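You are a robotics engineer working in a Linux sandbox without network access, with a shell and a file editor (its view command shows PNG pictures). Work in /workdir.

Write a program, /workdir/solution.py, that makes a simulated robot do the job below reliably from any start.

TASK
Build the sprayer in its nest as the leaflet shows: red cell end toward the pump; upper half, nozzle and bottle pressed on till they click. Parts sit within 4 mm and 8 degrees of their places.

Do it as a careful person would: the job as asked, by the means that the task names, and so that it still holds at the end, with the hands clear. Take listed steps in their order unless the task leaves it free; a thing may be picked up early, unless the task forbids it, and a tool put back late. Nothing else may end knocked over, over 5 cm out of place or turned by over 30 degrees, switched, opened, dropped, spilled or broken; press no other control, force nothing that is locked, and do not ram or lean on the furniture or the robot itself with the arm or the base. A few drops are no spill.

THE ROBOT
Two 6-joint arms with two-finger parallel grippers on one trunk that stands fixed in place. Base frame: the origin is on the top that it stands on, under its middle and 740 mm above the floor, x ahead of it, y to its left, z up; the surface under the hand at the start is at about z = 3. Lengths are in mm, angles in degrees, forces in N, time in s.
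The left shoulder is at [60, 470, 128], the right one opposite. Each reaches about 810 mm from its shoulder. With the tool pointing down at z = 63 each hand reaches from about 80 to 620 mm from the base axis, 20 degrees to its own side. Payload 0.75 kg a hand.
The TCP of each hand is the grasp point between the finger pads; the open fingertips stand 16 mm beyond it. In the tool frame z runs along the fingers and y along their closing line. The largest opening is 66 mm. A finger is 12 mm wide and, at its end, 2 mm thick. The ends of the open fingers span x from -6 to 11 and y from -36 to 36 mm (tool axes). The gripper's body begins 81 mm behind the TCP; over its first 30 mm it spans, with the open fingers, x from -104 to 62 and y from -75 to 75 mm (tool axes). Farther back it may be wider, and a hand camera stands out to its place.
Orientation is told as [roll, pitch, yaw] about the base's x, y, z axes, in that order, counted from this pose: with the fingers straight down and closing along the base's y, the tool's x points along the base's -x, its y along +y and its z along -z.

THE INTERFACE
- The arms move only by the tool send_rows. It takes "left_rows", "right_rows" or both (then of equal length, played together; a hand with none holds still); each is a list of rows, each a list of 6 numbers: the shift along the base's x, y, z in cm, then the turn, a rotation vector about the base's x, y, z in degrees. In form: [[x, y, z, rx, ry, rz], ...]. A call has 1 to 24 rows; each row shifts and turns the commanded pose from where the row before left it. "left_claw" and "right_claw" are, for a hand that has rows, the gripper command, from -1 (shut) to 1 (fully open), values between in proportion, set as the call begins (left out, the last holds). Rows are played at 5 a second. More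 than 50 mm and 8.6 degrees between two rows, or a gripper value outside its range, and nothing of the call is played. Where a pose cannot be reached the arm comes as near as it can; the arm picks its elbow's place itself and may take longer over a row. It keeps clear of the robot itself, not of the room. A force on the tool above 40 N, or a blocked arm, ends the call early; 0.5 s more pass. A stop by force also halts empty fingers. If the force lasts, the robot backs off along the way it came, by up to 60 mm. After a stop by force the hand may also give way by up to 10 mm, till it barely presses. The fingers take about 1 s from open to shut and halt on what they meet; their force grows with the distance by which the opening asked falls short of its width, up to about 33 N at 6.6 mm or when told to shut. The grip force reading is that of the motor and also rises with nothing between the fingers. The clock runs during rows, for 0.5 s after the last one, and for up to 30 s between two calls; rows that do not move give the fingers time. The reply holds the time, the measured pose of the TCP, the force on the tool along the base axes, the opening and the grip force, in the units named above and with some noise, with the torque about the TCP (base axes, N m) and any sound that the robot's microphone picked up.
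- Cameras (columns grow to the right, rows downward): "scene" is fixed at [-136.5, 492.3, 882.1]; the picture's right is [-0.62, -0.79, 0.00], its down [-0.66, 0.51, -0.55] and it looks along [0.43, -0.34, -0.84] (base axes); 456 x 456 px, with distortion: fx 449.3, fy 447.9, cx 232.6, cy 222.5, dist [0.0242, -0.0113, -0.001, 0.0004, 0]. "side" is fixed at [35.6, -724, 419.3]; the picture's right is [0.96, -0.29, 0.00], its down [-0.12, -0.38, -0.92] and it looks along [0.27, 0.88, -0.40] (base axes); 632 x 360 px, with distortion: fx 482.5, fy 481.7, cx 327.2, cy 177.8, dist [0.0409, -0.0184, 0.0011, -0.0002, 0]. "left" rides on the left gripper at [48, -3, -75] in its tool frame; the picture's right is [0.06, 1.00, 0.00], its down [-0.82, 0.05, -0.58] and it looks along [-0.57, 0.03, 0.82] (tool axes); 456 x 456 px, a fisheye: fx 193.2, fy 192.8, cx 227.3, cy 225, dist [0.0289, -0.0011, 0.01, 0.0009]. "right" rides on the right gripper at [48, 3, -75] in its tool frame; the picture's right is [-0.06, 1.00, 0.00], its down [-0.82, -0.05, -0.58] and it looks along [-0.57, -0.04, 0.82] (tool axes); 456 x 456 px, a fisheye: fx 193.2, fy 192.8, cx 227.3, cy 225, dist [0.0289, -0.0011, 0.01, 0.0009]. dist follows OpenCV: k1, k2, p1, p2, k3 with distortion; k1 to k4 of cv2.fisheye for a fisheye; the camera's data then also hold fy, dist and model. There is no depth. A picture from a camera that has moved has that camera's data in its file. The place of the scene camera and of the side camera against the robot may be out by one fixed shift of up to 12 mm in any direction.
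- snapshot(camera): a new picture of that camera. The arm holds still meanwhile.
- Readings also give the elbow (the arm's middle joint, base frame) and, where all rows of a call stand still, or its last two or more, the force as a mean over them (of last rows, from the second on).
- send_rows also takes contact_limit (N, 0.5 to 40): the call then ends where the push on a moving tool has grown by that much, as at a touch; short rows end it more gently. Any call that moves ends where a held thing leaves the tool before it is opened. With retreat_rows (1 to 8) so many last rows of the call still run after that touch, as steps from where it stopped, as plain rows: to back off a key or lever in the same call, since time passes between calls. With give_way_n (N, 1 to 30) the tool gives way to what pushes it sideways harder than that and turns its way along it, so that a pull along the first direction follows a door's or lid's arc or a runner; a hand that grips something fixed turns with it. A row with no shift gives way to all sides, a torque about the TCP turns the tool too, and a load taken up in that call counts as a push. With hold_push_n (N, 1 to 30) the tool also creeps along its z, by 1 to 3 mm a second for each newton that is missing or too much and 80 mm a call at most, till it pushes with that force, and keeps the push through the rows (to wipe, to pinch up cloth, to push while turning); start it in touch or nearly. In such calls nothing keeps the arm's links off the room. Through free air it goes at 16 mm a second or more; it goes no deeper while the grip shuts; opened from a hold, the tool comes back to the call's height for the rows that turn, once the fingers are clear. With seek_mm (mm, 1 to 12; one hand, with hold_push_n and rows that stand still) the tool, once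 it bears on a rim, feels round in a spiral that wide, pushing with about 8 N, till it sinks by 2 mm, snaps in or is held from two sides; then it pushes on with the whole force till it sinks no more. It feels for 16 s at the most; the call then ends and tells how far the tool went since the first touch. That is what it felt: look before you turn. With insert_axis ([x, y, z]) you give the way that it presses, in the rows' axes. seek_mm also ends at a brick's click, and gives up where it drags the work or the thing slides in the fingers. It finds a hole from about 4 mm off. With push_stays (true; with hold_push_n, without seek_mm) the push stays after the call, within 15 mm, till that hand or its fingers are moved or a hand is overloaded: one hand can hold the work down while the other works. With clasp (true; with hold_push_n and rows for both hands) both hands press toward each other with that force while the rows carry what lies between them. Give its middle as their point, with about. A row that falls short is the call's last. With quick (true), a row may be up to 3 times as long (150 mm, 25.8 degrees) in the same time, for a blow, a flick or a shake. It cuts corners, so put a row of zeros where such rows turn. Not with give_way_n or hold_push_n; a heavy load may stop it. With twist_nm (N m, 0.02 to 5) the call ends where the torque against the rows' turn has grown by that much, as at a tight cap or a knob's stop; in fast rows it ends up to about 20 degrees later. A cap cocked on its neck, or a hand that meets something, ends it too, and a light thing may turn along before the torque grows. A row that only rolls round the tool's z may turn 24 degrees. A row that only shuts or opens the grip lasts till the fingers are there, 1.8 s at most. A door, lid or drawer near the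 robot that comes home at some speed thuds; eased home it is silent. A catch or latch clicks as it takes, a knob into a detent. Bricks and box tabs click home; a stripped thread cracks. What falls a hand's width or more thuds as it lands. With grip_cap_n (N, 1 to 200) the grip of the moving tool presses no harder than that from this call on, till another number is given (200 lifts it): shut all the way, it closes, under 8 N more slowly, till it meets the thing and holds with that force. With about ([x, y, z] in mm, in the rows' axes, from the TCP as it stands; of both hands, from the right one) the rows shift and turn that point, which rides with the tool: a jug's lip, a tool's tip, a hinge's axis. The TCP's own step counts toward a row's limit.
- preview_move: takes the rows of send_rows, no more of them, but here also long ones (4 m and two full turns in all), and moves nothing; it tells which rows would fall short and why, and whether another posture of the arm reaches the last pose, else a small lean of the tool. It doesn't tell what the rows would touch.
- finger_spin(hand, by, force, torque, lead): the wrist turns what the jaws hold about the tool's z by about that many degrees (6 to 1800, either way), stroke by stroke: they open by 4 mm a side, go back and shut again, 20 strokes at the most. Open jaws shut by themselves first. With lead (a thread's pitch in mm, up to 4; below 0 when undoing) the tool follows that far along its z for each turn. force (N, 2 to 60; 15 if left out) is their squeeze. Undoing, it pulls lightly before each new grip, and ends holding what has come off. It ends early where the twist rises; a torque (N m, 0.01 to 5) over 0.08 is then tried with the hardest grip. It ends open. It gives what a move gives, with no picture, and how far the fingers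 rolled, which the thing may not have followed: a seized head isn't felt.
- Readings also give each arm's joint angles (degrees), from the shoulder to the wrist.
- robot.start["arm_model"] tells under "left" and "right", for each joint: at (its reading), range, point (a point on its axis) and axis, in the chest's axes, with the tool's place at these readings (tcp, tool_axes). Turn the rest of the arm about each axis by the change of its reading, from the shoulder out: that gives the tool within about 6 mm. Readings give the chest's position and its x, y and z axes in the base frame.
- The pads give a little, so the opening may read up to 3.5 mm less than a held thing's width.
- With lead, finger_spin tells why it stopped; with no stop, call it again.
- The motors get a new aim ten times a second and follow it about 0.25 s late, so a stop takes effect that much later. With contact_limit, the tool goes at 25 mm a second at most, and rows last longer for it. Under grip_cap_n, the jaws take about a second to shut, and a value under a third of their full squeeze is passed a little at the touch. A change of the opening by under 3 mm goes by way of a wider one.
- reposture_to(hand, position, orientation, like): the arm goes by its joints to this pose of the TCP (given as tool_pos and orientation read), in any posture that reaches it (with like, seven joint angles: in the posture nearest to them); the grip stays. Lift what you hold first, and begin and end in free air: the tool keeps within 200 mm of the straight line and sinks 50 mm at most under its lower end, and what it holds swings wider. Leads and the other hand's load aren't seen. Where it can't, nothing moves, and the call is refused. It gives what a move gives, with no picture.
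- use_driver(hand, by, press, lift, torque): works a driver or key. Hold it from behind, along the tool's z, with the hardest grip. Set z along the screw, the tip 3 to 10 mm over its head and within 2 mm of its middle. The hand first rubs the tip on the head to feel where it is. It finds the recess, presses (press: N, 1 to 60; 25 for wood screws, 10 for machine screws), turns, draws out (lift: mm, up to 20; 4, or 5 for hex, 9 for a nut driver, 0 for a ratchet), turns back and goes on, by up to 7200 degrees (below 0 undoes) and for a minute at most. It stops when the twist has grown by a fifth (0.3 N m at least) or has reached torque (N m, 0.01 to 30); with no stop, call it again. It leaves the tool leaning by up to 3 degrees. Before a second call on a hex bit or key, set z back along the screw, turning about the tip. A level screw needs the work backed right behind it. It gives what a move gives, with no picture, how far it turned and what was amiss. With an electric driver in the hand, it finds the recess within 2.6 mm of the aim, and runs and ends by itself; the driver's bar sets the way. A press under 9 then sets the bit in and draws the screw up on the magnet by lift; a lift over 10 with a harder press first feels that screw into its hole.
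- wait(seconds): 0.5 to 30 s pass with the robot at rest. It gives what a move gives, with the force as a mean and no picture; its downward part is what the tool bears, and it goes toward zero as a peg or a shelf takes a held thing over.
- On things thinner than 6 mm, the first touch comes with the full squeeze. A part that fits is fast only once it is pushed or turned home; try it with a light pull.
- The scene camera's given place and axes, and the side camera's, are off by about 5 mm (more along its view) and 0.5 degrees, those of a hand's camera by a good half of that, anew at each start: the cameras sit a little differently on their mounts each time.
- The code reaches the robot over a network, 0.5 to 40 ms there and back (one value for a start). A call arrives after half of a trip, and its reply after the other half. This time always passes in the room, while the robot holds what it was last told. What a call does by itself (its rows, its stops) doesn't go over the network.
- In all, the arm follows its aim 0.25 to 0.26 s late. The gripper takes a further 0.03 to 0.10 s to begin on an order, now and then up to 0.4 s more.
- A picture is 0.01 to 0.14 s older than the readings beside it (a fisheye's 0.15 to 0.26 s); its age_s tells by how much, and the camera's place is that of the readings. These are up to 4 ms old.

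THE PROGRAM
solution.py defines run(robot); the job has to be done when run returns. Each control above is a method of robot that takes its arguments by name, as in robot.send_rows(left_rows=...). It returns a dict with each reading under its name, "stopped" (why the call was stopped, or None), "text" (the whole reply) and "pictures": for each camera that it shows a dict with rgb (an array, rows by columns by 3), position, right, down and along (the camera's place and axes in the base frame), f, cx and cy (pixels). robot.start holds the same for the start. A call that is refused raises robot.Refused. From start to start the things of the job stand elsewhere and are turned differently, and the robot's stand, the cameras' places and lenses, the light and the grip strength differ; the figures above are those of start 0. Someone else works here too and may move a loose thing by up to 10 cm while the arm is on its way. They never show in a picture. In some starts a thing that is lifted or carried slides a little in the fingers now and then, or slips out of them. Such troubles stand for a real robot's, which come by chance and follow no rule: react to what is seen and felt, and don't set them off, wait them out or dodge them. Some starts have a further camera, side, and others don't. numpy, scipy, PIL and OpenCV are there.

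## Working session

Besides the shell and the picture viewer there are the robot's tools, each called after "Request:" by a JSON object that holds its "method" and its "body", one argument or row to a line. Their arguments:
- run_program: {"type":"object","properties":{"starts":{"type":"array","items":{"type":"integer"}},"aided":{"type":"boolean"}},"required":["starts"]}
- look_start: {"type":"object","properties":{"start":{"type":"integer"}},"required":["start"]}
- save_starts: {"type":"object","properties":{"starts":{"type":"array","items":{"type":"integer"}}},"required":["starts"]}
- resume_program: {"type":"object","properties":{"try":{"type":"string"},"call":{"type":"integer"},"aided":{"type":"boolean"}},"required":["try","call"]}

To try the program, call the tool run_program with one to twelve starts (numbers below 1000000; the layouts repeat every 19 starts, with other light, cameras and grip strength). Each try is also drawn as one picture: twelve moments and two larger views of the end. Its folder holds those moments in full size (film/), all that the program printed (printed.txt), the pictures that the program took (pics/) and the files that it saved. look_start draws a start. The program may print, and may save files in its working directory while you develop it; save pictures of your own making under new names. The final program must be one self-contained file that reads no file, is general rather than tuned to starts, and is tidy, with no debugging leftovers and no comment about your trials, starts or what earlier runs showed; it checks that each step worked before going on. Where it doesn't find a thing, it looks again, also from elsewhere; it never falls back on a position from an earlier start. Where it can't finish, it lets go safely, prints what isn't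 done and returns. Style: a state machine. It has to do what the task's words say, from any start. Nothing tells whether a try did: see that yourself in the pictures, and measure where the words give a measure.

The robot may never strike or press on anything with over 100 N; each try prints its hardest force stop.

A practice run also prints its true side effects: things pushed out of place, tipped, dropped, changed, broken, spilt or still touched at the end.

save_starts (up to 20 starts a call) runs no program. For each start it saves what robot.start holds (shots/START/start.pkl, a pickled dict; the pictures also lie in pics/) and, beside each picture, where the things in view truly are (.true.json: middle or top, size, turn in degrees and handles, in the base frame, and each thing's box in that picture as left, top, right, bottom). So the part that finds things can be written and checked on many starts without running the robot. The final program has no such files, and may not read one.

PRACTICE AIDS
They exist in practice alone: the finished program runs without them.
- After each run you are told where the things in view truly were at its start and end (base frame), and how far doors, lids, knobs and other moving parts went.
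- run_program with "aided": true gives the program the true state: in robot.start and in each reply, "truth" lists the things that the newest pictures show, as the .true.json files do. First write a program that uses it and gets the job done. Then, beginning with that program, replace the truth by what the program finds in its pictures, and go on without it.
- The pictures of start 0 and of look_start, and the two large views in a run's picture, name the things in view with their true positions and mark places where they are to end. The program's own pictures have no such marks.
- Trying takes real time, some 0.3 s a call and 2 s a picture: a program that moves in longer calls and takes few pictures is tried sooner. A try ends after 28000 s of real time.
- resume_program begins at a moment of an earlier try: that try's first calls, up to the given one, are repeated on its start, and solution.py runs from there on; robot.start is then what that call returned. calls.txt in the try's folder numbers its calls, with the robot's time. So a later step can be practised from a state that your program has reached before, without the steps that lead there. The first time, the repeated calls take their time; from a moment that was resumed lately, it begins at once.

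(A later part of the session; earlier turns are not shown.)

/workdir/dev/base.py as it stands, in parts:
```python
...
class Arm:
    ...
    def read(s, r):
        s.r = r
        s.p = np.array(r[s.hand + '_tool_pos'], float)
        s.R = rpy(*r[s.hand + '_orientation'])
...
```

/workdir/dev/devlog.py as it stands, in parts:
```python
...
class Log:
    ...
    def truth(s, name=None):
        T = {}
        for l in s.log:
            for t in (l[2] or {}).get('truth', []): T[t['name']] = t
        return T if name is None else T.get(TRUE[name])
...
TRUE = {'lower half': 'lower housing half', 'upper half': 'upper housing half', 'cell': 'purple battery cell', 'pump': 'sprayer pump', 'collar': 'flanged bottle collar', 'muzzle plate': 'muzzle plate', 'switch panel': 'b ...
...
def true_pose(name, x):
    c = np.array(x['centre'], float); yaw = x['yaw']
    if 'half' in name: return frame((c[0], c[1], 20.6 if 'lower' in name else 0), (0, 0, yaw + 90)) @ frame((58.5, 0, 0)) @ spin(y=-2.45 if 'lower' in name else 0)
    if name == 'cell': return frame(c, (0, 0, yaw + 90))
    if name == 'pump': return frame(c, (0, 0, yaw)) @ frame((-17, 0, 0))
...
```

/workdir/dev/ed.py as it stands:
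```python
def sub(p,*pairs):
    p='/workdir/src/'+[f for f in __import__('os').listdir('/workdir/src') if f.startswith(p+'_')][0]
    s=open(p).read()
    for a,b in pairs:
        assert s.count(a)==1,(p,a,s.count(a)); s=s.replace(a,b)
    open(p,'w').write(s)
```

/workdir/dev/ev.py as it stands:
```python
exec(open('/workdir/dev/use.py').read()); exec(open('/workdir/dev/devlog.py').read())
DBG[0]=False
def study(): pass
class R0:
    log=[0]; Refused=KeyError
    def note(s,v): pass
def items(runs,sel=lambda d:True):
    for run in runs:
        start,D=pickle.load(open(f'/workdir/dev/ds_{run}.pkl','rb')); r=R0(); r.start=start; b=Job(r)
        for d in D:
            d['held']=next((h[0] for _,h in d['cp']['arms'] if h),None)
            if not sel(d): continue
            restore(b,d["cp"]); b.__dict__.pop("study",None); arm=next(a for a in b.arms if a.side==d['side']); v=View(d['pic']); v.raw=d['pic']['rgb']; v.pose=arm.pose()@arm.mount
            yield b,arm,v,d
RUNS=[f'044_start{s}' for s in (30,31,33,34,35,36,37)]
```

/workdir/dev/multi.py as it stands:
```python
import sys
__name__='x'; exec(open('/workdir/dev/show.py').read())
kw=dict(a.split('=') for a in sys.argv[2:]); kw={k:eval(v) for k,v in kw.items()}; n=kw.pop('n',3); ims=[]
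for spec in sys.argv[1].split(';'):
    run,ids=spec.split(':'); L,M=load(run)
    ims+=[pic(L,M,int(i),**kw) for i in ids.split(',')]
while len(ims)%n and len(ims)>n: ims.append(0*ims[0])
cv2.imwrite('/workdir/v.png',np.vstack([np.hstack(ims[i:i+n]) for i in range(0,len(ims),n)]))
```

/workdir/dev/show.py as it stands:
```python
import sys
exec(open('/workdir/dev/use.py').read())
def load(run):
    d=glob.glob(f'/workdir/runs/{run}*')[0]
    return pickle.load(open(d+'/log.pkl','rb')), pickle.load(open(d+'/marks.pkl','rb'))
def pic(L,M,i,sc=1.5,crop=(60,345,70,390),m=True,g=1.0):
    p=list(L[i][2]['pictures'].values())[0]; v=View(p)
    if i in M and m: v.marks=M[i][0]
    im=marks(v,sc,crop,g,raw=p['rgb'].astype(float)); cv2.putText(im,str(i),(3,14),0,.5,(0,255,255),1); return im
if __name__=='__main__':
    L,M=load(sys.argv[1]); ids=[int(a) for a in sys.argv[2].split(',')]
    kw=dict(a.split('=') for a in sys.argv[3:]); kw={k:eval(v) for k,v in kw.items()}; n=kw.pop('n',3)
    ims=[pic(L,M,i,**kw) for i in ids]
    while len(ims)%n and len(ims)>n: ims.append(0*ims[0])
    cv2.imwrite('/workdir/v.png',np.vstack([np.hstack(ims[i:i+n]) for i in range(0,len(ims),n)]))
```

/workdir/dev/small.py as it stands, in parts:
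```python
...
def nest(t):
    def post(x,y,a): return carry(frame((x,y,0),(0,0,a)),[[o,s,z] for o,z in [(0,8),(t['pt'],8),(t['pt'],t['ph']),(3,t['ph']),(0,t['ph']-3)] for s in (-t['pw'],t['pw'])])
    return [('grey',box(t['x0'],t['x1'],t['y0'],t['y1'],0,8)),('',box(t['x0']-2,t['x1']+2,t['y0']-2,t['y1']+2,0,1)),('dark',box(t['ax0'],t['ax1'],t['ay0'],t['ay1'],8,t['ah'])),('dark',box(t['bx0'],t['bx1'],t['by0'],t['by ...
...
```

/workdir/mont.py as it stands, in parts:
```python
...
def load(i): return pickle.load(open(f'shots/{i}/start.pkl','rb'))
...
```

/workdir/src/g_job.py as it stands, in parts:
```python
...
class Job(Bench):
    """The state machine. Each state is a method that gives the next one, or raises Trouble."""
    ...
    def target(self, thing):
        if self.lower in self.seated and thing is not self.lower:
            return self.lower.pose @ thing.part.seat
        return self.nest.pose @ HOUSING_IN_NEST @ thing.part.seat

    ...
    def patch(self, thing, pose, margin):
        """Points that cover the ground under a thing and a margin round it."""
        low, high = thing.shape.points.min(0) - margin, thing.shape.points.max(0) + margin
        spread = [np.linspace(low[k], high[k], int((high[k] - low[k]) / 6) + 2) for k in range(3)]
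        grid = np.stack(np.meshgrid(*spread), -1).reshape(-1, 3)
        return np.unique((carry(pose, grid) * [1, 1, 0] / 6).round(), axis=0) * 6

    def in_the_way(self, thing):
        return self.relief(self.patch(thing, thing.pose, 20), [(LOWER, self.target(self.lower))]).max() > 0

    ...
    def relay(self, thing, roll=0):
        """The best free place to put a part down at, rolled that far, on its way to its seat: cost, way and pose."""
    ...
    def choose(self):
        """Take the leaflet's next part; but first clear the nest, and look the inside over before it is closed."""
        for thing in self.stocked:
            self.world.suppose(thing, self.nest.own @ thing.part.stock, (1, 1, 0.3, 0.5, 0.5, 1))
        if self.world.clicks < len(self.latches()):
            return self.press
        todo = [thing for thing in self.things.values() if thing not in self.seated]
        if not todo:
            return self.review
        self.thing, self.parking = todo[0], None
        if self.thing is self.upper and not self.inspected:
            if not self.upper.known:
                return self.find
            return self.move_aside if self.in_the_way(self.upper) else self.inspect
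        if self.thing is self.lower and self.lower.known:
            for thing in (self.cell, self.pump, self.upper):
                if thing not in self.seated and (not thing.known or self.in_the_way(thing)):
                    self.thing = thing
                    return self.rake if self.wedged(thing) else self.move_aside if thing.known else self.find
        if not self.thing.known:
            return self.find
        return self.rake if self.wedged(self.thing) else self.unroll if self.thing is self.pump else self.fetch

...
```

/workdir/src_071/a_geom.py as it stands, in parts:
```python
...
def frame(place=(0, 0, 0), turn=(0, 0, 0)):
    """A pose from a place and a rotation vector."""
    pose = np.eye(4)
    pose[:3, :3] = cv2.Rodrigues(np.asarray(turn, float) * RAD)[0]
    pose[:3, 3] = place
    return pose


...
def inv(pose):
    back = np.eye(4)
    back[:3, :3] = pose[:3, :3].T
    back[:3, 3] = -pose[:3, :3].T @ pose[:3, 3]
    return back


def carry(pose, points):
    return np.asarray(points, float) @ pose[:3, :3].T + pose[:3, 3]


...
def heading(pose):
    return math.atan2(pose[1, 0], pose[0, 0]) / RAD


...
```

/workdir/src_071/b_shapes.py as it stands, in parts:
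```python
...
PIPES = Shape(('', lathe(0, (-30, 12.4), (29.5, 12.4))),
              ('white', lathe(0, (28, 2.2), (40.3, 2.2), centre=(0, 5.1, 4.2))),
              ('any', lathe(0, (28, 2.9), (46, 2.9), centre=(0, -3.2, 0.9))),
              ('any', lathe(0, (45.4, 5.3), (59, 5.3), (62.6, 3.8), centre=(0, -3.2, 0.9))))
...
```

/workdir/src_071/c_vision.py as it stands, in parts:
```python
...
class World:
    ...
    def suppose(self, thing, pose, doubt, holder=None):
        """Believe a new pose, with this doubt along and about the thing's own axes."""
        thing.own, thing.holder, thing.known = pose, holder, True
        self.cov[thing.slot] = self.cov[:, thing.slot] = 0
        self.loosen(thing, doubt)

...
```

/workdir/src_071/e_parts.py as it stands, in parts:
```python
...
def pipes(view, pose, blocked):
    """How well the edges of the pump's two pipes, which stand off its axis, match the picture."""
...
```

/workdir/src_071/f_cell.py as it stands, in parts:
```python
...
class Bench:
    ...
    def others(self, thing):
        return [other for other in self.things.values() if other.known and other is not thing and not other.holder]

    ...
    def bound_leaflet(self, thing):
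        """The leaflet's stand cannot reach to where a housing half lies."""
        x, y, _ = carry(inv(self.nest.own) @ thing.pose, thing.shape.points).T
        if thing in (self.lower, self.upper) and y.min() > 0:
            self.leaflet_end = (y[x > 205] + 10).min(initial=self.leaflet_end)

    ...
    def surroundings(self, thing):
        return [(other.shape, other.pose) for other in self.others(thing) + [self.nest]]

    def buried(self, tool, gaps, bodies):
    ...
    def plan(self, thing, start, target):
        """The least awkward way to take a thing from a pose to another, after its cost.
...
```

Request:
{"method": "run_program", "body": {
  "starts": [231,232,233,234,235,236,237,238,239,240,241,242],
  "aided": true
}}

```text
start 231: the program ran to its end; ended at 794 s after 555 calls; force stops 0; side effects: none; picture: runs/071_start231/film.png
truly, at the start (base frame, mm): lower housing half middle [207.0, 248.0, 8.0], turned -96.0 degrees; sprayer pump middle [154.0, -172.0, 18.0], turned 110.0 degrees; purple battery cell middle [276.0, -406.0, 7.0], turned -86.0 degrees; flanged bottle collar middle [130.0, -261.0, 20.0], turned -90.0 degrees; black-keyed switch panel middle [295.0, -225.0, 23.0], turned 0.0 degrees; muzzle plate middle [295.0, -301.0, 23.0], turned 0.0 degrees; upper housing half middle [448.0, 301.0, 10.0], turned 175.0 degrees; spray nozzle middle [234.0, -327.0, 15.0], turned 0.0 degrees; sprayer bottle middle [139.0, -322.0, 24.0], turned -90.0 degrees; sprayer leaflet middle [468.0, -129.0, 133.0], turned -93.0 degrees
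truly, at the end (base frame, mm): lower housing half middle [184.0, -20.0, 18.0], turned -89.0 degrees; sprayer pump middle [243.0, -21.0, 28.0], turned -89.0 degrees; purple battery cell middle [142.0, 59.0, 23.0], turned -90.0 degrees; flanged bottle collar middle [217.0, -78.0, 28.0], turned -90.0 degrees; black-keyed switch panel middle [242.0, 74.0, 28.0], turned 2.0 degrees; muzzle plate middle [244.0, -119.0, 28.0], turned 1.0 degrees; upper housing half middle [183.0, -20.0, 38.0], turned -90.0 degrees; spray nozzle middle [244.0, -128.0, 27.0], turned 0.0 degrees; sprayer bottle middle [171.0, -78.0, 27.0], turned -90.0 degrees; sprayer leaflet middle [468.0, -129.0, 133.0], turned -93.0 degrees
truly, parts that move: door lever turns from 0 (shut) to 40 (open) degrees: -0 at the start, -0 to -0 on the way, -0 at the end
Setback: the pump is not where it was
The sprayer is built.

start 232: the program ran to its end; ended at 704 s after 531 calls; force stops 0; side effects: none; picture: runs/071_start232/film.png
truly, at the start (base frame, mm): lower housing half middle [136.0, 232.0, 8.0], turned -82.0 degrees; sprayer pump middle [136.0, -8.0, 20.0], turned 155.0 degrees; purple battery cell middle [240.0, -54.0, 15.0], turned 10.0 degrees; flanged bottle collar middle [180.0, -261.0, 20.0], turned -90.0 degrees; black-keyed switch panel middle [345.0, -225.0, 23.0], turned 0.0 degrees; muzzle plate middle [345.0, -301.0, 23.0], turned 0.0 degrees; upper housing half middle [389.0, 254.0, 10.0], turned -8.0 degrees; spray nozzle middle [284.0, -327.0, 15.0], turned 0.0 degrees; sprayer bottle middle [189.0, -322.0, 24.0], turned -90.0 degrees; sprayer leaflet middle [513.0, -187.0, 133.0], turned -87.0 degrees
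truly, at the end (base frame, mm): lower housing half middle [234.0, -20.0, 18.0], turned -89.0 degrees; sprayer pump middle [293.0, -22.0, 28.0], turned -89.0 degrees; purple battery cell middle [193.0, 60.0, 23.0], turned -87.0 degrees; flanged bottle collar middle [267.0, -77.0, 28.0], turned -90.0 degrees; black-keyed switch panel middle [292.0, 74.0, 28.0], turned 1.0 degrees; muzzle plate middle [294.0, -118.0, 28.0], turned 1.0 degrees; upper housing half middle [233.0, -20.0, 38.0], turned -90.0 degrees; spray nozzle middle [294.0, -127.0, 28.0], turned 0.0 degrees; sprayer bottle middle [221.0, -77.0, 27.0], turned -90.0 degrees; sprayer leaflet middle [513.0, -187.0, 133.0], turned -87.0 degrees
Setback: the cell is not where it was
Setback: the left arm was stopped: out of reach
The sprayer is built.

start 233: the program ran to its end; ended at 748 s after 537 calls; force stops 0; side effects: none; picture: runs/071_start233/film.png
truly, at the start (base frame, mm): lower housing half middle [367.0, 294.0, 8.0], turned -101.0 degrees; sprayer pump middle [370.0, -22.0, 20.0], turned 140.0 degrees; purple battery cell middle [227.0, -377.0, 7.0], turned 74.0 degrees; flanged bottle collar middle [280.0, -211.0, 20.0], turned -90.0 degrees; black-keyed switch panel middle [445.0, -174.0, 23.0], turned 0.0 degrees; muzzle plate middle [445.0, -251.0, 23.0], turned 0.0 degrees; upper housing half middle [644.0, 303.0, 10.0], turned 29.0 degrees; spray nozzle middle [384.0, -277.0, 15.0], turned 0.0 degrees; sprayer bottle middle [289.0, -272.0, 24.0], turned -90.0 degrees; sprayer leaflet middle [634.0, -70.0, 133.0], turned -90.0 degrees
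truly, at the end (base frame, mm): lower housing half middle [334.0, 29.0, 18.0], turned -89.0 degrees; sprayer pump middle [393.0, 28.0, 28.0], turned -90.0 degrees; purple battery cell middle [292.0, 108.0, 23.0], turned -89.0 degrees; flanged bottle collar middle [367.0, -28.0, 28.0], turned -91.0 degrees; black-keyed switch panel middle [392.0, 124.0, 28.0], turned 1.0 degrees; muzzle plate middle [394.0, -69.0, 28.0], turned 1.0 degrees; upper housing half middle [334.0, 29.0, 38.0], turned -89.0 degrees; spray nozzle middle [395.0, -78.0, 27.0], turned 1.0 degrees; sprayer bottle middle [321.0, -28.0, 27.0], turned -91.0 degrees
The sprayer is built.

start 234: the program ran to its end; ended at 650 s after 489 calls; force stops 0; side effects: none; picture: runs/071_start234/film.png
truly, at the start (base frame, mm): lower housing half middle [172.0, 238.0, 8.0], turned -101.0 degrees; sprayer pump middle [142.0, -83.0, 12.0], turned -90.0 degrees; purple battery cell middle [267.0, -75.0, 15.0], turned -67.0 degrees; flanged bottle collar middle [230.0, -261.0, 20.0], turned -90.0 degrees; black-keyed switch panel middle [395.0, -224.0, 23.0], turned 0.0 degrees; muzzle plate middle [395.0, -301.0, 23.0], turned 0.0 degrees; upper housing half middle [493.0, 312.0, 10.0], turned -157.0 degrees; spray nozzle middle [334.0, -327.0, 15.0], turned 0.0 degrees; sprayer bottle middle [239.0, -322.0, 24.0], turned -90.0 degrees; sprayer leaflet middle [577.0, -99.0, 133.0], turned -91.0 degrees
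truly, at the end (base frame, mm): lower housing half middle [284.0, -20.0, 18.0], turned -89.0 degrees; sprayer pump middle [343.0, -22.0, 28.0], turned -89.0 degrees; purple battery cell middle [244.0, 59.0, 23.0], turned -89.0 degrees; flanged bottle collar middle [317.0, -78.0, 28.0], turned -91.0 degrees; black-keyed switch panel middle [342.0, 74.0, 28.0], turned 1.0 degrees; muzzle plate middle [345.0, -119.0, 28.0], turned 1.0 degrees; upper housing half middle [284.0, -20.0, 38.0], turned -89.0 degrees; spray nozzle middle [345.0, -128.0, 27.0], turned 1.0 degrees; sprayer bottle middle [271.0, -77.0, 27.0], turned -91.0 degrees; sprayer leaflet middle [577.0, -99.0, 133.0], turned -91.0 degrees
The sprayer is built.

start 235: the program ran to its end; ended at 676 s after 499 calls; force stops 0; side effects: none; picture: runs/071_start235/film.png
truly, at the start (base frame, mm): lower housing half middle [104.0, 238.0, 8.0], turned -85.0 degrees; sprayer pump middle [311.0, 57.0, 12.0], turned 91.0 degrees; purple battery cell middle [255.0, 95.0, 15.0], turned 41.0 degrees; flanged bottle collar middle [130.0, -261.0, 20.0], turned -90.0 degrees; black-keyed switch panel middle [295.0, -224.0, 23.0], turned 0.0 degrees; muzzle plate middle [295.0, -301.0, 23.0], turned 0.0 degrees; upper housing half middle [420.0, 294.0, 10.0], turned -71.0 degrees; spray nozzle middle [234.0, -327.0, 15.0], turned 0.0 degrees; sprayer bottle middle [139.0, -322.0, 24.0], turned -90.0 degrees; sprayer leaflet middle [455.0, -165.0, 133.0], turned -90.0 degrees
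truly, at the end (base frame, mm): lower housing half middle [184.0, -19.0, 18.0], turned -89.0 degrees; sprayer pump middle [243.0, -24.0, 28.0], turned -89.0 degrees; purple battery cell middle [142.0, 61.0, 23.0], turned -90.0 degrees; flanged bottle collar middle [217.0, -77.0, 28.0], turned -90.0 degrees; black-keyed switch panel middle [241.0, 75.0, 28.0], turned 0.0 degrees; muzzle plate middle [245.0, -118.0, 28.0], turned 1.0 degrees; upper housing half middle [184.0, -20.0, 38.0], turned -89.0 degrees; spray nozzle middle [245.0, -127.0, 27.0], turned 0.0 degrees; sprayer bottle middle [172.0, -77.0, 27.0], turned -90.0 degrees; sprayer leaflet middle [455.0, -165.0, 133.0], turned -90.0 degrees
The sprayer is built.

start 236: the program ran to its end; ended at 688 s after 543 calls; force stops 0; side effects: none; picture: runs/071_start236/film.png
truly, at the start (base frame, mm): lower housing half middle [203.0, 250.0, 8.0], turned -105.0 degrees; sprayer pump middle [243.0, -83.0, 20.0], turned -33.0 degrees; purple battery cell middle [214.0, 17.0, 15.0], turned 146.0 degrees; flanged bottle collar middle [230.0, -261.0, 20.0], turned -90.0 degrees; black-keyed switch panel middle [395.0, -225.0, 23.0], turned 0.0 degrees; muzzle plate middle [395.0, -301.0, 23.0], turned 0.0 degrees; upper housing half middle [497.0, 308.0, 10.0], turned 134.0 degrees; spray nozzle middle [334.0, -327.0, 15.0], turned 0.0 degrees; sprayer bottle middle [239.0, -322.0, 24.0], turned -90.0 degrees; sprayer leaflet middle [569.0, -91.0, 133.0], turned -87.0 degrees
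truly, at the end (base frame, mm): lower housing half middle [284.0, -21.0, 18.0], turned -89.0 degrees; sprayer pump middle [343.0, -22.0, 28.0], turned -90.0 degrees; purple battery cell middle [243.0, 58.0, 23.0], turned -89.0 degrees; flanged bottle collar middle [317.0, -78.0, 28.0], turned -91.0 degrees; black-keyed switch panel middle [342.0, 73.0, 28.0], turned 1.0 degrees; muzzle plate middle [344.0, -119.0, 28.0], turned 1.0 degrees; upper housing half middle [283.0, -21.0, 38.0], turned -89.0 degrees; spray nozzle middle [344.0, -128.0, 28.0], turned 0.0 degrees; sprayer bottle middle [271.0, -77.0, 27.0], turned -91.0 degrees; sprayer leaflet middle [569.0, -91.0, 133.0], turned -87.0 degrees
The sprayer is built.

start 237: the program ran to its end; ended at 859 s after 644 calls; force stops 0; side effects: none; picture: runs/071_start237/film.png
truly, at the start (base frame, mm): lower housing half middle [21.0, 251.0, 8.0], turned -69.0 degrees; sprayer pump middle [149.0, -106.0, 15.0], turned 28.0 degrees; purple battery cell middle [120.0, 7.0, 15.0], turned 76.0 degrees; flanged bottle collar middle [80.0, -211.0, 20.0], turned -90.0 degrees; black-keyed switch panel middle [245.0, -175.0, 23.0], turned 0.0 degrees; muzzle plate middle [245.0, -251.0, 23.0], turned 0.0 degrees; upper housing half middle [351.0, 405.0, 10.0], turned -139.0 degrees; spray nozzle middle [184.0, -277.0, 15.0], turned 0.0 degrees; sprayer bottle middle [89.0, -272.0, 24.0], turned -90.0 degrees; sprayer leaflet middle [424.0, -98.0, 133.0], turned -90.0 degrees
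truly, at the end (base frame, mm): lower housing half middle [134.0, 30.0, 18.0], turned -89.0 degrees; sprayer pump middle [193.0, 29.0, 28.0], turned -89.0 degrees; purple battery cell middle [95.0, 109.0, 23.0], turned -89.0 degrees; flanged bottle collar middle [167.0, -27.0, 28.0], turned -90.0 degrees; black-keyed switch panel middle [192.0, 124.0, 28.0], turned 1.0 degrees; muzzle plate middle [195.0, -68.0, 28.0], turned 1.0 degrees; upper housing half middle [134.0, 30.0, 38.0], turned -89.0 degrees; spray nozzle middle [195.0, -77.0, 27.0], turned 1.0 degrees; sprayer bottle middle [122.0, -27.0, 27.0], turned -90.0 degrees; sprayer leaflet middle [424.0, -98.0, 133.0], turned -90.0 degrees
truly, parts that move: door lever turns from 0 (shut) to 40 (open) degrees: -0 at the start, -0 to -0 on the way, -0 at the end
Setback: the lower half has swung in the fingers
Setback: the left arm was stopped: stopped in row 8 (left hand): the held thing left the tool; the commanded pose is now the measured one
Setback: the lower half does not lie in the fingers as it should
Setback: the left arm was stopped: stopped in row 3 (left hand): the held thing left the tool; the commanded pose is now the measured one
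The sprayer is built.

start 238: the program ran to its end; ended at 728 s after 543 calls; force stops 0; side effects: none; picture: runs/071_start238/film.png
truly, at the start (base frame, mm): lower housing half middle [163.0, 250.0, 8.0], turned -59.0 degrees; sprayer pump middle [345.0, -430.0, 12.0], turned 30.0 degrees; purple battery cell middle [336.0, -168.0, 12.0], turned -40.0 degrees; flanged bottle collar middle [230.0, -261.0, 20.0], turned -90.0 degrees; black-keyed switch panel middle [395.0, -225.0, 23.0], turned 0.0 degrees; muzzle plate middle [395.0, -301.0, 23.0], turned 0.0 degrees; upper housing half middle [482.0, 336.0, 10.0], turned 66.0 degrees; spray nozzle middle [334.0, -327.0, 15.0], turned 0.0 degrees; sprayer bottle middle [239.0, -322.0, 24.0], turned -90.0 degrees; sprayer leaflet middle [559.0, -212.0, 133.0], turned -84.0 degrees
truly, at the end (base frame, mm): lower housing half middle [284.0, -21.0, 18.0], turned -89.0 degrees; sprayer pump middle [343.0, -22.0, 28.0], turned -89.0 degrees; purple battery cell middle [243.0, 58.0, 23.0], turned -89.0 degrees; flanged bottle collar middle [317.0, -78.0, 28.0], turned -90.0 degrees; black-keyed switch panel middle [342.0, 73.0, 28.0], turned 1.0 degrees; muzzle plate middle [344.0, -119.0, 28.0], turned 1.0 degrees; upper housing half middle [283.0, -20.0, 38.0], turned -90.0 degrees; spray nozzle middle [344.0, -128.0, 28.0], turned 1.0 degrees; sprayer bottle middle [271.0, -78.0, 27.0], turned -90.0 degrees; sprayer leaflet middle [559.0, -212.0, 133.0], turned -84.0 degrees
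The sprayer is built.

start 239: the program ran to its end; ended at 738 s after 549 calls; force stops 0; side effects: none; picture: runs/071_start239/film.png
truly, at the start (base frame, mm): lower housing half middle [259.0, 277.0, 8.0], turned -96.0 degrees; sprayer pump middle [360.0, -369.0, 12.0], turned 90.0 degrees; purple battery cell middle [286.0, -7.0, 15.0], turned 163.0 degrees; flanged bottle collar middle [230.0, -211.0, 20.0], turned -90.0 degrees; black-keyed switch panel middle [395.0, -175.0, 23.0], turned 0.0 degrees; muzzle plate middle [395.0, -251.0, 23.0], turned 0.0 degrees; upper housing half middle [544.0, 235.0, 10.0], turned 91.0 degrees; spray nozzle middle [334.0, -277.0, 15.0], turned 0.0 degrees; sprayer bottle middle [239.0, -272.0, 24.0], turned -90.0 degrees; sprayer leaflet middle [557.0, -107.0, 133.0], turned -91.0 degrees
truly, at the end (base frame, mm): lower housing half middle [284.0, 31.0, 18.0], turned -89.0 degrees; sprayer pump middle [343.0, 26.0, 28.0], turned -89.0 degrees; purple battery cell middle [243.0, 111.0, 23.0], turned -89.0 degrees; flanged bottle collar middle [317.0, -27.0, 28.0], turned -90.0 degrees; black-keyed switch panel middle [342.0, 125.0, 28.0], turned 1.0 degrees; muzzle plate middle [345.0, -68.0, 28.0], turned 1.0 degrees; upper housing half middle [284.0, 31.0, 38.0], turned -89.0 degrees; spray nozzle middle [345.0, -77.0, 28.0], turned 2.0 degrees; sprayer bottle middle [272.0, -27.0, 27.0], turned -90.0 degrees; sprayer leaflet middle [557.0, -107.0, 133.0], turned -91.0 degrees
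Setback: the pump is not where it was
The sprayer is built.

start 240: the program ran to its end; ended at 623 s after 486 calls; force stops 0; side effects: none; picture: runs/071_start240/film.png
truly, at the start (base frame, mm): lower housing half middle [346.0, 250.0, 8.0], turned -55.0 degrees; sprayer pump middle [98.0, -108.0, 12.0], turned -34.0 degrees; purple battery cell middle [293.0, -87.0, 15.0], turned 179.0 degrees; flanged bottle collar middle [280.0, -261.0, 20.0], turned -90.0 degrees; black-keyed switch panel middle [445.0, -225.0, 23.0], turned 0.0 degrees; muzzle plate middle [445.0, -301.0, 23.0], turned 0.0 degrees; upper housing half middle [612.0, 257.0, 10.0], turned 81.0 degrees; spray nozzle middle [384.0, -327.0, 15.0], turned 0.0 degrees; sprayer bottle middle [289.0, -322.0, 24.0], turned -90.0 degrees; sprayer leaflet middle [615.0, -108.0, 133.0], turned -93.0 degrees
truly, at the end (base frame, mm): lower housing half middle [334.0, -20.0, 18.0], turned -89.0 degrees; sprayer pump middle [393.0, -23.0, 28.0], turned -89.0 degrees; purple battery cell middle [292.0, 60.0, 23.0], turned -89.0 degrees; flanged bottle collar middle [367.0, -78.0, 28.0], turned -90.0 degrees; black-keyed switch panel middle [392.0, 74.0, 28.0], turned 1.0 degrees; muzzle plate middle [395.0, -119.0, 28.0], turned 1.0 degrees; upper housing half middle [334.0, -20.0, 38.0], turned -89.0 degrees; spray nozzle middle [395.0, -127.0, 28.0], turned 1.0 degrees; sprayer bottle middle [321.0, -77.0, 27.0], turned -90.0 degrees
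The sprayer is built.

start 241: the program ran to its end; ended at 828 s after 606 calls; force stops 0; side effects: none; picture: runs/071_start241/film.png
truly, at the start (base frame, mm): lower housing half middle [175.0, 196.0, 8.0], turned -53.0 degrees; sprayer pump middle [119.0, -49.0, 20.0], turned -68.0 degrees; purple battery cell middle [172.0, 33.0, 15.0], turned 86.0 degrees; flanged bottle collar middle [130.0, -261.0, 20.0], turned -90.0 degrees; black-keyed switch panel middle [295.0, -224.0, 23.0], turned 0.0 degrees; muzzle plate middle [295.0, -301.0, 23.0], turned 0.0 degrees; upper housing half middle [437.0, 384.0, 10.0], turned 104.0 degrees; spray nozzle middle [234.0, -327.0, 15.0], turned 0.0 degrees; sprayer bottle middle [139.0, -322.0, 24.0], turned -90.0 degrees; sprayer leaflet middle [454.0, -139.0, 133.0], turned -85.0 degrees
truly, at the end (base frame, mm): lower housing half middle [184.0, -21.0, 18.0], turned -89.0 degrees; sprayer pump middle [243.0, -23.0, 28.0], turned -89.0 degrees; purple battery cell middle [144.0, 59.0, 23.0], turned -89.0 degrees; flanged bottle collar middle [217.0, -78.0, 28.0], turned -91.0 degrees; black-keyed switch panel middle [242.0, 74.0, 28.0], turned 1.0 degrees; muzzle plate middle [244.0, -119.0, 28.0], turned 0.0 degrees; upper housing half middle [183.0, -21.0, 38.0], turned -90.0 degrees; spray nozzle middle [244.0, -129.0, 27.0], turned -2.0 degrees; sprayer bottle middle [171.0, -78.0, 27.0], turned -91.0 degrees; sprayer leaflet middle [454.0, -139.0, 133.0], turned -85.0 degrees
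truly, parts that move: door lever turns from 0 (shut) to 40 (open) degrees: -0 at the start, -0 to -0 on the way, -0 at the end
Setback: the pump is not where it was
The sprayer is built.

start 242: the program ran to its end; ended at 847 s after 573 calls; force stops 0; side effects: none; picture: runs/071_start242/film.png
truly, at the start (base frame, mm): lower housing half middle [219.0, 317.0, 8.0], turned -98.0 degrees; sprayer pump middle [267.0, -96.0, 20.0], turned -116.0 degrees; purple battery cell middle [181.0, -362.0, 7.0], turned -112.0 degrees; flanged bottle collar middle [180.0, -211.0, 20.0], turned -90.0 degrees; black-keyed switch panel middle [345.0, -175.0, 23.0], turned 0.0 degrees; muzzle plate middle [345.0, -251.0, 23.0], turned 0.0 degrees; upper housing half middle [468.0, 330.0, 10.0], turned 22.0 degrees; spray nozzle middle [284.0, -277.0, 15.0], turned 0.0 degrees; sprayer bottle middle [189.0, -272.0, 24.0], turned -90.0 degrees; sprayer leaflet middle [498.0, -26.0, 133.0], turned -87.0 degrees
truly, at the end (base frame, mm): lower housing half middle [234.0, 31.0, 18.0], turned -89.0 degrees; sprayer pump middle [293.0, 29.0, 28.0], turned -89.0 degrees; purple battery cell middle [192.0, 111.0, 23.0], turned -89.0 degrees; flanged bottle collar middle [267.0, -27.0, 28.0], turned -90.0 degrees; black-keyed switch panel middle [292.0, 125.0, 28.0], turned 1.0 degrees; muzzle plate middle [295.0, -68.0, 28.0], turned 1.0 degrees; upper housing half middle [234.0, 30.0, 38.0], turned -89.0 degrees; spray nozzle middle [295.0, -77.0, 27.0], turned 2.0 degrees; sprayer bottle middle [221.0, -27.0, 27.0], turned -90.0 degrees; sprayer leaflet middle [498.0, -26.0, 133.0], turned -87.0 degrees
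Setback: the lower half has swung in the fingers
The sprayer is built.
```

```bash
cd /workdir; grep -n -B12 -A10 "CUT" runs/071_start232/dbg.txt | grep -v guess | cut -c1-220; echo; grep -n "STATE\|SETBACK\|CUT" runs/071_start237/dbg.txt | head -70 | cut -c1-150
```

```text
62-STATE move_aside pump call 42
63-   plan pump 0.2 left [0 0 0] 9 lean 0 roll 0.0
64-   look 45 l nest 0.90/0.50 pump 0.75/1.00
65-   look 47 l nest 0.92/0.46 pump 0.84/1.00
66-   settle 3 [ 0.6 -0.  -0.6  0.3 -0.7 -0.1]
67-   settle 0 [ 0.1  0.1 -0.1 -0.4  0.1 -0. ]
68-   gripped pump 23.0 [-0.2  0.2 -0.5  0.3 -0.   0. ]
69-   look 57 l nest 0.97/0.34 pump 0.78/0.82
70-STATE park pump call 57
71-   look 60 l nest 0.82/0.06 pump 0.85/0.78
72-   settle 3 [ 0.5  2.8 -3.1 -0.5  0.9  0.4]
73-   touch -0.0 F 12.2 13.92 lag 1.2
74:CUT left None ["left hand out of reach, approached as far as the arm can: row 1 (row 1: the arm can't take that pose from this posture; short by 0.0 mm and 3.0 degrees)"]
75-SETBACK the left arm was stopped: out of reach
76-STATE recover pump call 68
77-STATE choose pump call 72
78-STATE find upper half call 72
79-   look 75 l nest 0.66/0.54

1:STATE take_bearings nest call 0
4:STATE choose nest call 4
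5:STATE find lower half call 4
27:STATE choose lower half call 7
28:STATE find cell call 7
34:STATE choose cell call 9
36:STATE move_aside cell call 9
46:STATE park cell call 23
51:STATE choose cell call 37
53:STATE move_aside pump call 37
62:STATE park pump call 59
67:STATE choose pump call 73
68:STATE find upper half call 73
91:STATE choose upper half call 79
92:STATE fetch lower half call 79
101:SETBACK the lower half has swung in the fingers
102:STATE recover lower half call 91
103:STATE park lower half call 93
104:CUT left stopped in row 8 (left hand): the held thing left the tool; the commanded pose is now the measured one []
105:SETBACK the left arm was stopped: stopped in row 8 (left hand): the held thing left the tool; the commanded pose is now the measured one
106:STATE recover lower half call 95
107:STATE choose lower half call 97
108:STATE find lower half call 97
124:STATE choose lower half call 99
125:STATE find cell call 99
129:STATE choose cell call 101
130:STATE fetch lower half call 101
137:SETBACK the lower half does not lie in the fingers as it should
138:STATE recover lower half call 113
139:CUT left stopped in row 3 (left hand): the held thing left the tool; the commanded pose is now the measured one []
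140:SETBACK the left arm was stopped: stopped in row 3 (left hand): the held thing left the tool; the commanded pose is now the measured one
141:STATE recover lower half call 115
142:STATE choose lower half call 117
143:STATE find lower half call 117
147:STATE choose lower half call 119
148:STATE fetch lower half call 119
156:STATE lay lower half call 131
165:STATE release lower half call 158
166:STATE check lower half call 162
169:STATE choose lower half call 164
171:STATE fetch cell call 164
179:STATE bed cell call 175
184:STATE check cell call 188
188:STATE choose cell call 191
190:STATE unroll pump call 191
202:STATE park pump call 206
206:STATE choose pump call 221
208:STATE unroll pump call 221
221:STATE park pump call 237
225:STATE choose pump call 251
227:STATE unroll pump call 251
230:STATE fetch pump call 253
238:STATE bed pump call 264
243:STATE check pump call 276
247:STATE choose pump call 279
248:STATE fetch collar call 279
257:STATE slot collar call 291
268:STATE release collar call 314
269:STATE check collar call 318
272:STATE choose collar call 319
273:STATE fetch muzzle plate call 319
281:STATE slot muzzle plate call 332
314:STATE release muzzle plate call 410
315:STATE check muzzle plate call 414
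319:STATE choose muzzle plate call 417
320:STATE fetch switch panel call 417
327:STATE move_aside switch panel call 417
340:STATE park switch panel call 430
344:STATE choose switch panel call 445
345:STATE fetch switch panel call 445
```

```bash
cd /workdir; cat > /tmp/p.py <<'E'
import pickle,sys,numpy as np
run,a,b=sys.argv[1],int(sys.argv[2]),int(sys.argv[3]); side=sys.argv[4]
L=pickle.load(open(f'/workdir/runs/{run}/log.pkl','rb'))
for i in range(a,b+1):
    n,kw,r=L[i]
    if side+'_tool_pos' in r:
        print(i,n,len(kw.get(side+'_rows',[])),r[side+'_tool_pos'],r[side+'_orientation'],'F',r[side+'_wrist_force'],'op',r[side+'_opening'],r[side+'_joint angles'],[(t['name'][:12],t['centre']) for t in r.get('truth',[]) if sys.argv[5] in t['name']])
    else: print(i,n,[(t['name'][:12],t['centre'],t['yaw'],t['tilt']) for t in r.get('truth',[]) if sys.argv[5] in t['name']])
E
python /tmp/p.py 071_start232 57 75 left pump
```

```text
57 snapshot [('sprayer pump', [136.0, -6.0, 56.0], 155.0, 1)]
58 send_rows 24 [291.1, 130.5, 99.8] [-0.7, 2.1, 76.9] F [5.7, -6.8, -1.7] op 23.0 [55.2, 12.7, 0.0, 98.5, 1.2, 66.8, 131.7] [('sprayer pump', [289.0, 118.0, 89.0])]
59 send_rows 7 [310.3, 152.8, 53.7] [-0.3, 2.1, 90.3] F [0.9, -0.1, 2.1] op 23.0 [51.2, 15.4, 0.0, 104.3, 1.3, 58.6, 140.8] [('sprayer pump', [312.0, 139.0, 43.0])]
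60 snapshot [('sprayer pump', [312.0, 139.0, 43.0], -90.0, 0)]
61 send_rows 5 [308.8, 150.9, 35.4] [-0.3, 2.1, 90.7] F [1.1, 0.5, 7.8] op 23.0 [51.6, 17.2, 0.0, 105.5, 1.3, 55.4, 141.6] [('sprayer pump', [310.0, 137.0, 24.0])]
62 send_rows 2 [307.6, 150.5, 31.8] [-0.3, 1.7, 90.2] F [-0.7, 1.0, 9.2] op 23.0 [51.8, 17.7, 0.0, 105.5, 1.0, 55.3, 141.4] [('sprayer pump', [309.0, 137.0, 20.0])]
63 send_rows 2 [307.4, 150.5, 31.8] [-0.6, 1.4, 90.2] F [-0.7, -0.8, 11.8] op 23.0 [52.1, 17.7, 0.0, 105.5, 0.5, 55.3, 141.9] [('sprayer pump', [309.0, 137.0, 20.0])]
64 send_rows 2 [307.1, 150.7, 31.7] [-0.9, 1.0, 90.1] F [-0.8, -2.0, 12.2] op 23.0 [52.3, 17.7, 0.0, 105.5, -0.1, 55.5, 142.5] [('sprayer pump', [309.0, 137.0, 20.0])]
65 send_rows 3 [307.1, 150.7, 31.7] [-0.9, 1.0, 90.1] F [-1.4, -1.1, 14.7] op 23.0 [52.3, 17.7, 0.0, 105.4, -0.1, 55.5, 142.5] [('sprayer pump', [309.0, 137.0, 20.0])]
66 send_rows 7 [307.3, 150.6, 31.9] [-0.9, 1.0, 90.1] F [0.3, -1.1, 1.1] op 31.7 [52.3, 17.7, 0.0, 105.4, -0.1, 55.5, 142.5] [('sprayer pump', [309.0, 137.0, 20.0])]
67 reposture_to 0 [307.2, 150.6, 30.1] [-0.8, 0.9, 90.1] F [-0.3, -0.9, 1.9] op 31.7 [52.3, 18.0, 0.0, 105.4, -0.1, 55.4, 142.4] [('sprayer pump', [309.0, 137.0, 20.0])]
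68 send_rows 3 [307.2, 157.2, 24.7] [0.1, -0.4, 90.9] F [1.2, -1.6, 1.8] op 31.7 [51.8, 18.6, 0.0, 105.7, -0.2, 56.1, 142.8] [('sprayer pump', [309.0, 137.0, 20.0])]
69 send_rows 3 [307.0, 157.5, 24.4] [0.1, -0.5, 90.9] F [0.5, -0.5, 2.2] op 31.7 [51.8, 18.6, 0.0, 105.7, -0.2, 56.1, 142.8] [('sprayer pump', [309.0, 137.0, 20.0])]
70 send_rows 3 [305.3, 160.5, 30.9] [0.6, -1.3, 90.9] F [0.2, -0.6, -3.9] op 31.7 [51.8, 17.9, 0.0, 105.4, -0.3, 58.1, 142.8] [('sprayer pump', [309.0, 137.0, 20.0])]
71 send_rows 5 [302.9, 163.4, 65.5] [1.3, -2.2, 90.9] F [0.4, 0.1, -3.6] op 31.7 [51.8, 14.7, 0.0, 102.8, -0.3, 65.1, 142.8] [('sprayer pump', [309.0, 137.0, 20.0])]
72 send_rows 0 [303.1, 163.2, 65.9] [1.3, -2.2, 90.9] F [1.0, -0.1, -3.4] op 31.7 [51.8, 14.6, 0.0, 102.7, -0.3, 65.1, 142.8] [('sprayer pump', [309.0, 137.0, 20.0])]
73 send_rows 24 [208.1, 226.4, 161.1] [-0.6, -1.4, -58.7] F [2.7, -4.7, -0.1] op 65.7 [58.3, -13.2, 0.0, 117.3, 0.6, 74.6, -0.6] [('sprayer pump', [309.0, 137.0, 20.0])]
74 send_rows 1 [208.0, 226.5, 161.1] [-0.6, -1.4, -58.7] F [3.5, -4.1, 0.3] op 65.7 [58.3, -13.3, 0.0, 117.3, 0.6, 74.6, -0.6] [('sprayer pump', [309.0, 137.0, 20.0])]
75 snapshot [('sprayer pump', [309.0, 137.0, 20.0], -90.0, 9)]
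```

```bash
cd /workdir; python dev/multi.py "071_start232:60,75,77" sc=1.1 n=3; sed -n 28,100p runs/071_start232/dbg.txt | grep -v guess | cut -c1-170
```

```text
   look 10 r nest 0.97/0.57
STATE choose cell call 10
   plan cell 0.0 left [0 0 0] 9 lean 1 roll 0.0
STATE move_aside cell call 10
   plan cell 0.1 right [0 0 0] 9 lean 1 roll 0.0
   look 12 r nest 1.00/0.43 cell 0.00/0.92
SETBACK the cell is not where it was
STATE recover cell call 12
STATE choose cell call 16
STATE find cell call 16
   look 18 r nest 1.00/0.61
STATE choose cell call 18
   plan cell 0.0 left [0 0 0] 9 lean 1 roll 0.0
STATE move_aside cell call 18
   plan cell 0.1 right [0 0 0] 9 lean 1 roll 0.0
   look 20 r nest 1.00/0.25 cell 1.00/0.98
   look 22 r nest 0.98/0.18 cell 0.84/0.95
   settle 1 [-0.4  0.6  1.7 -0.6  0.1 -0.1]
   settle 1 [ 0.3 -0.4  0.6  0.2 -0.2  0.1]
   gripped cell 13.2 [ 0.3 -0.3 -1.4  0.2 -0.2 -0.2]
   look 30 r nest 0.98/0.22 cell 0.90/0.64
STATE park cell call 30
   look 32 r nest 1.00/0.31 cell 0.93/0.64
   settle 1 [-0.1  0.8  0.1  0.5 -0.2 -0.1]
   touch 7.3 F 0.6 5.64 lag 1.2
STATE choose cell call 42
   plan pump 0.1 left [0 0 0] 9 lean 0 roll 0.0
STATE move_aside pump call 42
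   plan pump 0.2 left [0 0 0] 9 lean 0 roll 0.0
   look 45 l nest 0.90/0.50 pump 0.75/1.00
   look 47 l nest 0.92/0.46 pump 0.84/1.00
   settle 3 [ 0.6 -0.  -0.6  0.3 -0.7 -0.1]
   settle 0 [ 0.1  0.1 -0.1 -0.4  0.1 -0. ]
   gripped pump 23.0 [-0.2  0.2 -0.5  0.3 -0.   0. ]
   look 57 l nest 0.97/0.34 pump 0.78/0.82
STATE park pump call 57
   look 60 l nest 0.82/0.06 pump 0.85/0.78
   settle 3 [ 0.5  2.8 -3.1 -0.5  0.9  0.4]
   touch -0.0 F 12.2 13.92 lag 1.2
CUT left None ["left hand out of reach, approached as far as the arm can: row 1 (row 1: the arm can't take that pose from this posture; short by 0.0 mm and 3.0 degrees)"]
SETBACK the left arm was stopped: out of reach
STATE recover pump call 68
STATE choose pump call 72
STATE find upper half call 72
   look 75 l nest 0.66/0.54
STATE choose upper half call 75
STATE fetch lower half call 75
   plan lower half 2.7 left [-84.   13.7  -6.5] 10 lean 3 roll 0.0
   look 77 l lower half 0.83/0.62
   look 79 l lower half 0.78/0.62
   settle 1 [ 0.2 -1.   0.4  0.3 -0.7  0.1]
   settle 0 [ 0.3  0.1 -0.2 -0.2 -0.1  0.3]
   gripped lower half 14.0 [-0.4  0.8  0.2  0.   0.1 -0.3]
   look 86 l lower half 0.61/0.46
STATE lay lower half call 86
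```

View /workdir/v.png

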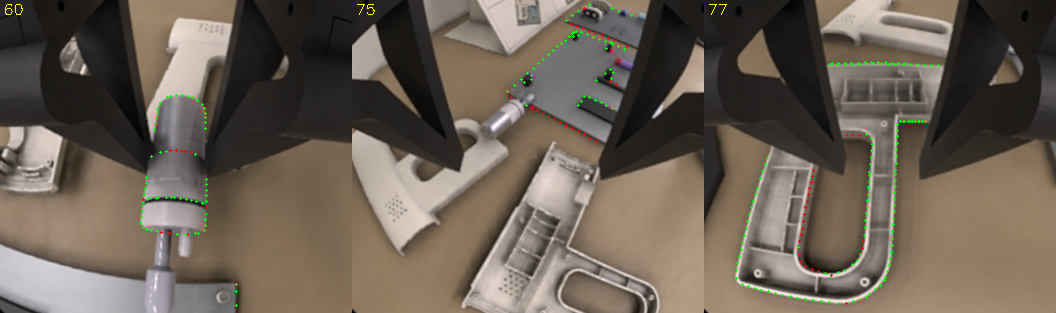

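```bash
cd /workdir; cat > /tmp/e.py <<'E'
exec(open('dev/ed.py').read())
sub('g',("""            for thing in (self.cell, self.pump, self.upper):
                if thing not in self.seated and (not""","""            for thing in sorted((self.cell, self.pump, self.upper), key=lambda other: other.known):
                if thing not in self.seated and (not"""),
('''        """Points that cover the ground under a thing and a margin round it."""
        low, high = thing.shape.points.min(0) - margin, thing.shape.points.max(0) + margin
''','''        """Points that cover the ground under a thing and a margin round it, which is doubled at the pump's pipes."""
        low, high = thing.shape.points.min(0) - margin, thing.shape.points.max(0) + margin
        high[0] += margin * (thing is self.pump)
'''))
sub('f',("""        return [(other.shape, other.pose) for other in self.others(thing) + [self.nest]]
""","""        return [(PIPES if other is self.pump else other.shape, other.pose)
                for other in self.others(thing) + [self.nest]]
"""))
E
python /tmp/e.py; cat > dev/aside.py <<'E'
exec(open('/workdir/dev/ev.py').read())
TR=pickle.load(open('/workdir/dev/truth.pkl','rb'))
for s in range(19):
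    r=R0(); r.start=pickle.load(open(f'/workdir/shots/{s}/start.pkl','rb')); b=Job(r); d=TR[s]
    off=((np.array(d['sprayer bottle']['centre'][:2])-[239,-322])/50).round()*50
    b.world.suppose(b.nest,frame((285+off[0],-20+off[1],0)),np.ones(6))
    for n,t in b.things.items():
        b.world.suppose(t,b.nest.own@t.part.stock if t.part.stock is not None else true_pose(n,d[TRUE[n]]),np.ones(6)); b.bound_leaflet(t)
    o=[]
    for t in (b.cell,b.pump,b.upper):
        if b.in_the_way(t):
            t0=time.time(); c,w,p=b.relay(t)
            o.append('%s %.1f %s %s yaw %d (%.0fs)'%(t.name,c,w and w[0].side,None if p is None else carry(inv(b.nest.own),p[:3,3]).round(),heading(p) if p is not None else 0,time.time()-t0))
            if p is not None: t.own=p
    b.seated.append(b.lower); b.lower.own=b.target(b.lower)
    for t in (b.cell,b.pump):
        o.append('| %s %.1f'%(t.name,b.plan(t,t.pose,b.target(t))[0])); b.seated.append(t); t.own=b.target(t)
    print(s,*o)
E
(python dev/aside.py > /tmp/new.txt &  SRC=src_071 python dev/aside.py > /tmp/old.txt; wait); cat /tmp/old.txt; echo; cat /tmp/new.txt
```

```text
0 cell 0.2 left [-25. -50.  15.] yaw 0 (0s) | cell 0.1 | pump 3.2
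1 | cell 1.7 | pump 0.2
2 cell 0.5 left [-50. -50.  15.] yaw 0 (0s) | cell 0.1 | pump 0.2
3 | cell 2.8 | pump 0.2
4 cell 0.2 right [-25. -50.  15.] yaw 0 (0s) pump 0.3 left [-125.  200.   12.] yaw 0 (2s) | cell 0.1 | pump 0.1
5 pump 0.2 right [-50. -50.  20.] yaw -90 (0s) | cell 12.0 | pump 0.1
6 cell 0.2 right [-25. -50.  15.] yaw 0 (0s) | cell 0.1 | pump 0.0
7 cell 0.2 left [ 50. 175.   7.] yaw 90 (0s) | cell 0.1 | pump 3.3
8 cell 0.2 left [ 50. 175.   7.] yaw 0 (1s) | cell 0.1 | pump 0.1
9 cell 1.2 left [ 50. 175.   7.] yaw 90 (1s) pump 1.1 left [100. 175.  12.] yaw -90 (3s) | cell 0.1 | pump 0.1
10 cell 0.2 right [-25. -50.  15.] yaw 0 (0s) | cell 0.1 | pump 0.5
11 cell 0.2 left [-25. -50.  15.] yaw 0 (0s) | cell 0.1 | pump 1.2
12 | cell 1.2 | pump 0.4
13 cell 6.1 right [-50. -75.  15.] yaw 0 (14s) pump 0.4 right [-175. -150.   12.] yaw 0 (3s) | cell 0.2 | pump 0.1
14 pump 0.1 right [-50. -50.  20.] yaw -90 (0s) | cell 12.0 | pump 0.0
15 | cell 12.0 | pump 0.2
16 | cell 2.6 | pump 0.2
17 pump 0.2 left [-50. -50.  20.] yaw -90 (0s) | cell 10.0 | pump 0.1
18 | cell 0.3 | pump 0.3

0 cell 0.2 left [-25. -50.  15.] yaw 0 (0s) | cell 0.1 | pump 3.2
1 | cell 1.7 | pump 0.2
2 cell 0.5 left [-50. -50.  15.] yaw 0 (0s) | cell 0.1 | pump 0.2
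3 | cell 2.8 | pump 0.2
4 cell 0.2 right [-25. -50.  15.] yaw 0 (0s) pump 0.3 left [-125.  200.   12.] yaw -180 (2s) | cell 0.1 | pump 0.1
5 pump 1.3 left [-50. 175.  12.] yaw 0 (3s) | cell 12.0 | pump 0.1
6 cell 0.2 right [-25. -50.  15.] yaw 0 (0s) | cell 0.1 | pump 0.0
7 cell 0.2 left [ 50. 175.   7.] yaw 90 (0s) | cell 0.1 | pump 3.3
8 cell 0.2 left [ 50. 175.   7.] yaw 0 (1s) | cell 0.1 | pump 0.1
9 cell 1.2 left [ 50. 175.   7.] yaw 90 (1s) pump 1.1 left [100. 200.  12.] yaw -90 (4s) | cell 0.1 | pump 0.1
10 cell 0.2 right [-25. -50.  15.] yaw 0 (0s) | cell 0.1 | pump 0.5
11 cell 0.2 left [-25. -50.  15.] yaw 0 (0s) | cell 0.1 | pump 1.2
12 | cell 1.2 | pump 0.4
13 cell 6.1 left [150. 250.   7.] yaw 0 (15s) pump 0.4 right [-175. -150.   12.] yaw -180 (3s) | cell 0.1 | pump 0.1
14 pump 1.4 left [-75. 175.  12.] yaw -180 (4s) | cell 12.0 | pump 0.2
15 | cell 12.0 | pump 0.2
16 | cell 2.6 | pump 0.2
17 pump 0.2 left [-150.  100.   12.] yaw -90 (2s) | cell 10.0 | pump 0.1
18 | cell 0.3 | pump 0.3
```

```bash
cd /workdir; cat > /tmp/e.py <<'E'
exec(open('dev/ed.py').read())
sub('g',("which is doubled at the pump's pipes","which is wider at the pump's pipes"),
("high[0] += margin * (thing is self.pump)","high[0] += 0.65 * margin * (thing is self.pump)"))
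E
python /tmp/e.py; python dev/aside.py > /tmp/new.txt; diff <(sed 's/([0-9]*s)//g' /tmp/old.txt) <(sed 's/([0-9]*s)//g' /tmp/new.txt); cat dev/slots.py | head -30; python dev/slots.py 071 2>&1 | tail -50
```

```text
5c5
< 4 cell 0.2 right [-25. -50.  15.] yaw 0  pump 0.3 left [-125.  200.   12.] yaw 0  | cell 0.1 | pump 0.1
---
> 4 cell 0.2 right [-25. -50.  15.] yaw 0  pump 0.3 left [-125.  200.   12.] yaw -180  | cell 0.1 | pump 0.1
10c10
< 9 cell 1.2 left [ 50. 175.   7.] yaw 90  pump 1.1 left [100. 175.  12.] yaw -90  | cell 0.1 | pump 0.1
---
> 9 cell 1.2 left [ 50. 175.   7.] yaw 90  pump 1.1 left [100. 200.  12.] yaw -90  | cell 0.1 | pump 0.1
14c14
< 13 cell 6.1 right [-50. -75.  15.] yaw 0  pump 0.4 right [-175. -150.   12.] yaw 0  | cell 0.2 | pump 0.1
---
> 13 cell 6.1 left [150. 250.   7.] yaw 0  pump 0.1 left [-50. -50.  20.] yaw -90  | cell 0.1 | pump 0.0
import re,glob,sys,collections
part=sys.argv[1]; rows=collections.defaultdict(list)
for d in sorted(sum([glob.glob('/workdir/runs/'+p) for p in sys.argv[2:]],[])):
    try: txt=open(d+'/dbg.txt').read()
    except Exception: continue
    if 'STATE take_bearings' not in txt: continue
    s=int(d.split('start')[-1]); plan=None; parked=False; cur=None
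    for blk in txt.split('STATE ')[1:]:
        if not re.match(r'\w+ '+part+' call',blk): continue
        st=blk.split()[0]
        if st=='park': parked=True
        if st=='fetch':
            m=re.findall(r'plan '+part+r' (\S+) (\w+) .* lean (\d+)',blk)
            if m: plan=m[0]; cur=None
        if st=='slot':
            n=blk.count('felt'); r='%d%s'%(n,'X' if 'SETBACK' in blk else '')
            if cur is None: cur=['%d:'%s]; rows[(plan[1][0],int(plan[2]),parked,s%19)].append(cur)
            cur.append(r)
        if st=='check' and 'SETBACK' in blk and cur: cur.append('c')
agg=collections.defaultdict(list)
for k in sorted(rows): agg[k[:3]].append('L%d['%k[3]+' '.join(''.join(c[1:]) if len(c)==2 and 'X' not in c[1] else c[0]+','.join(c[1:]) for c in rows[k])+']')
for k in agg: print(k,' '.join(agg[k]))
```

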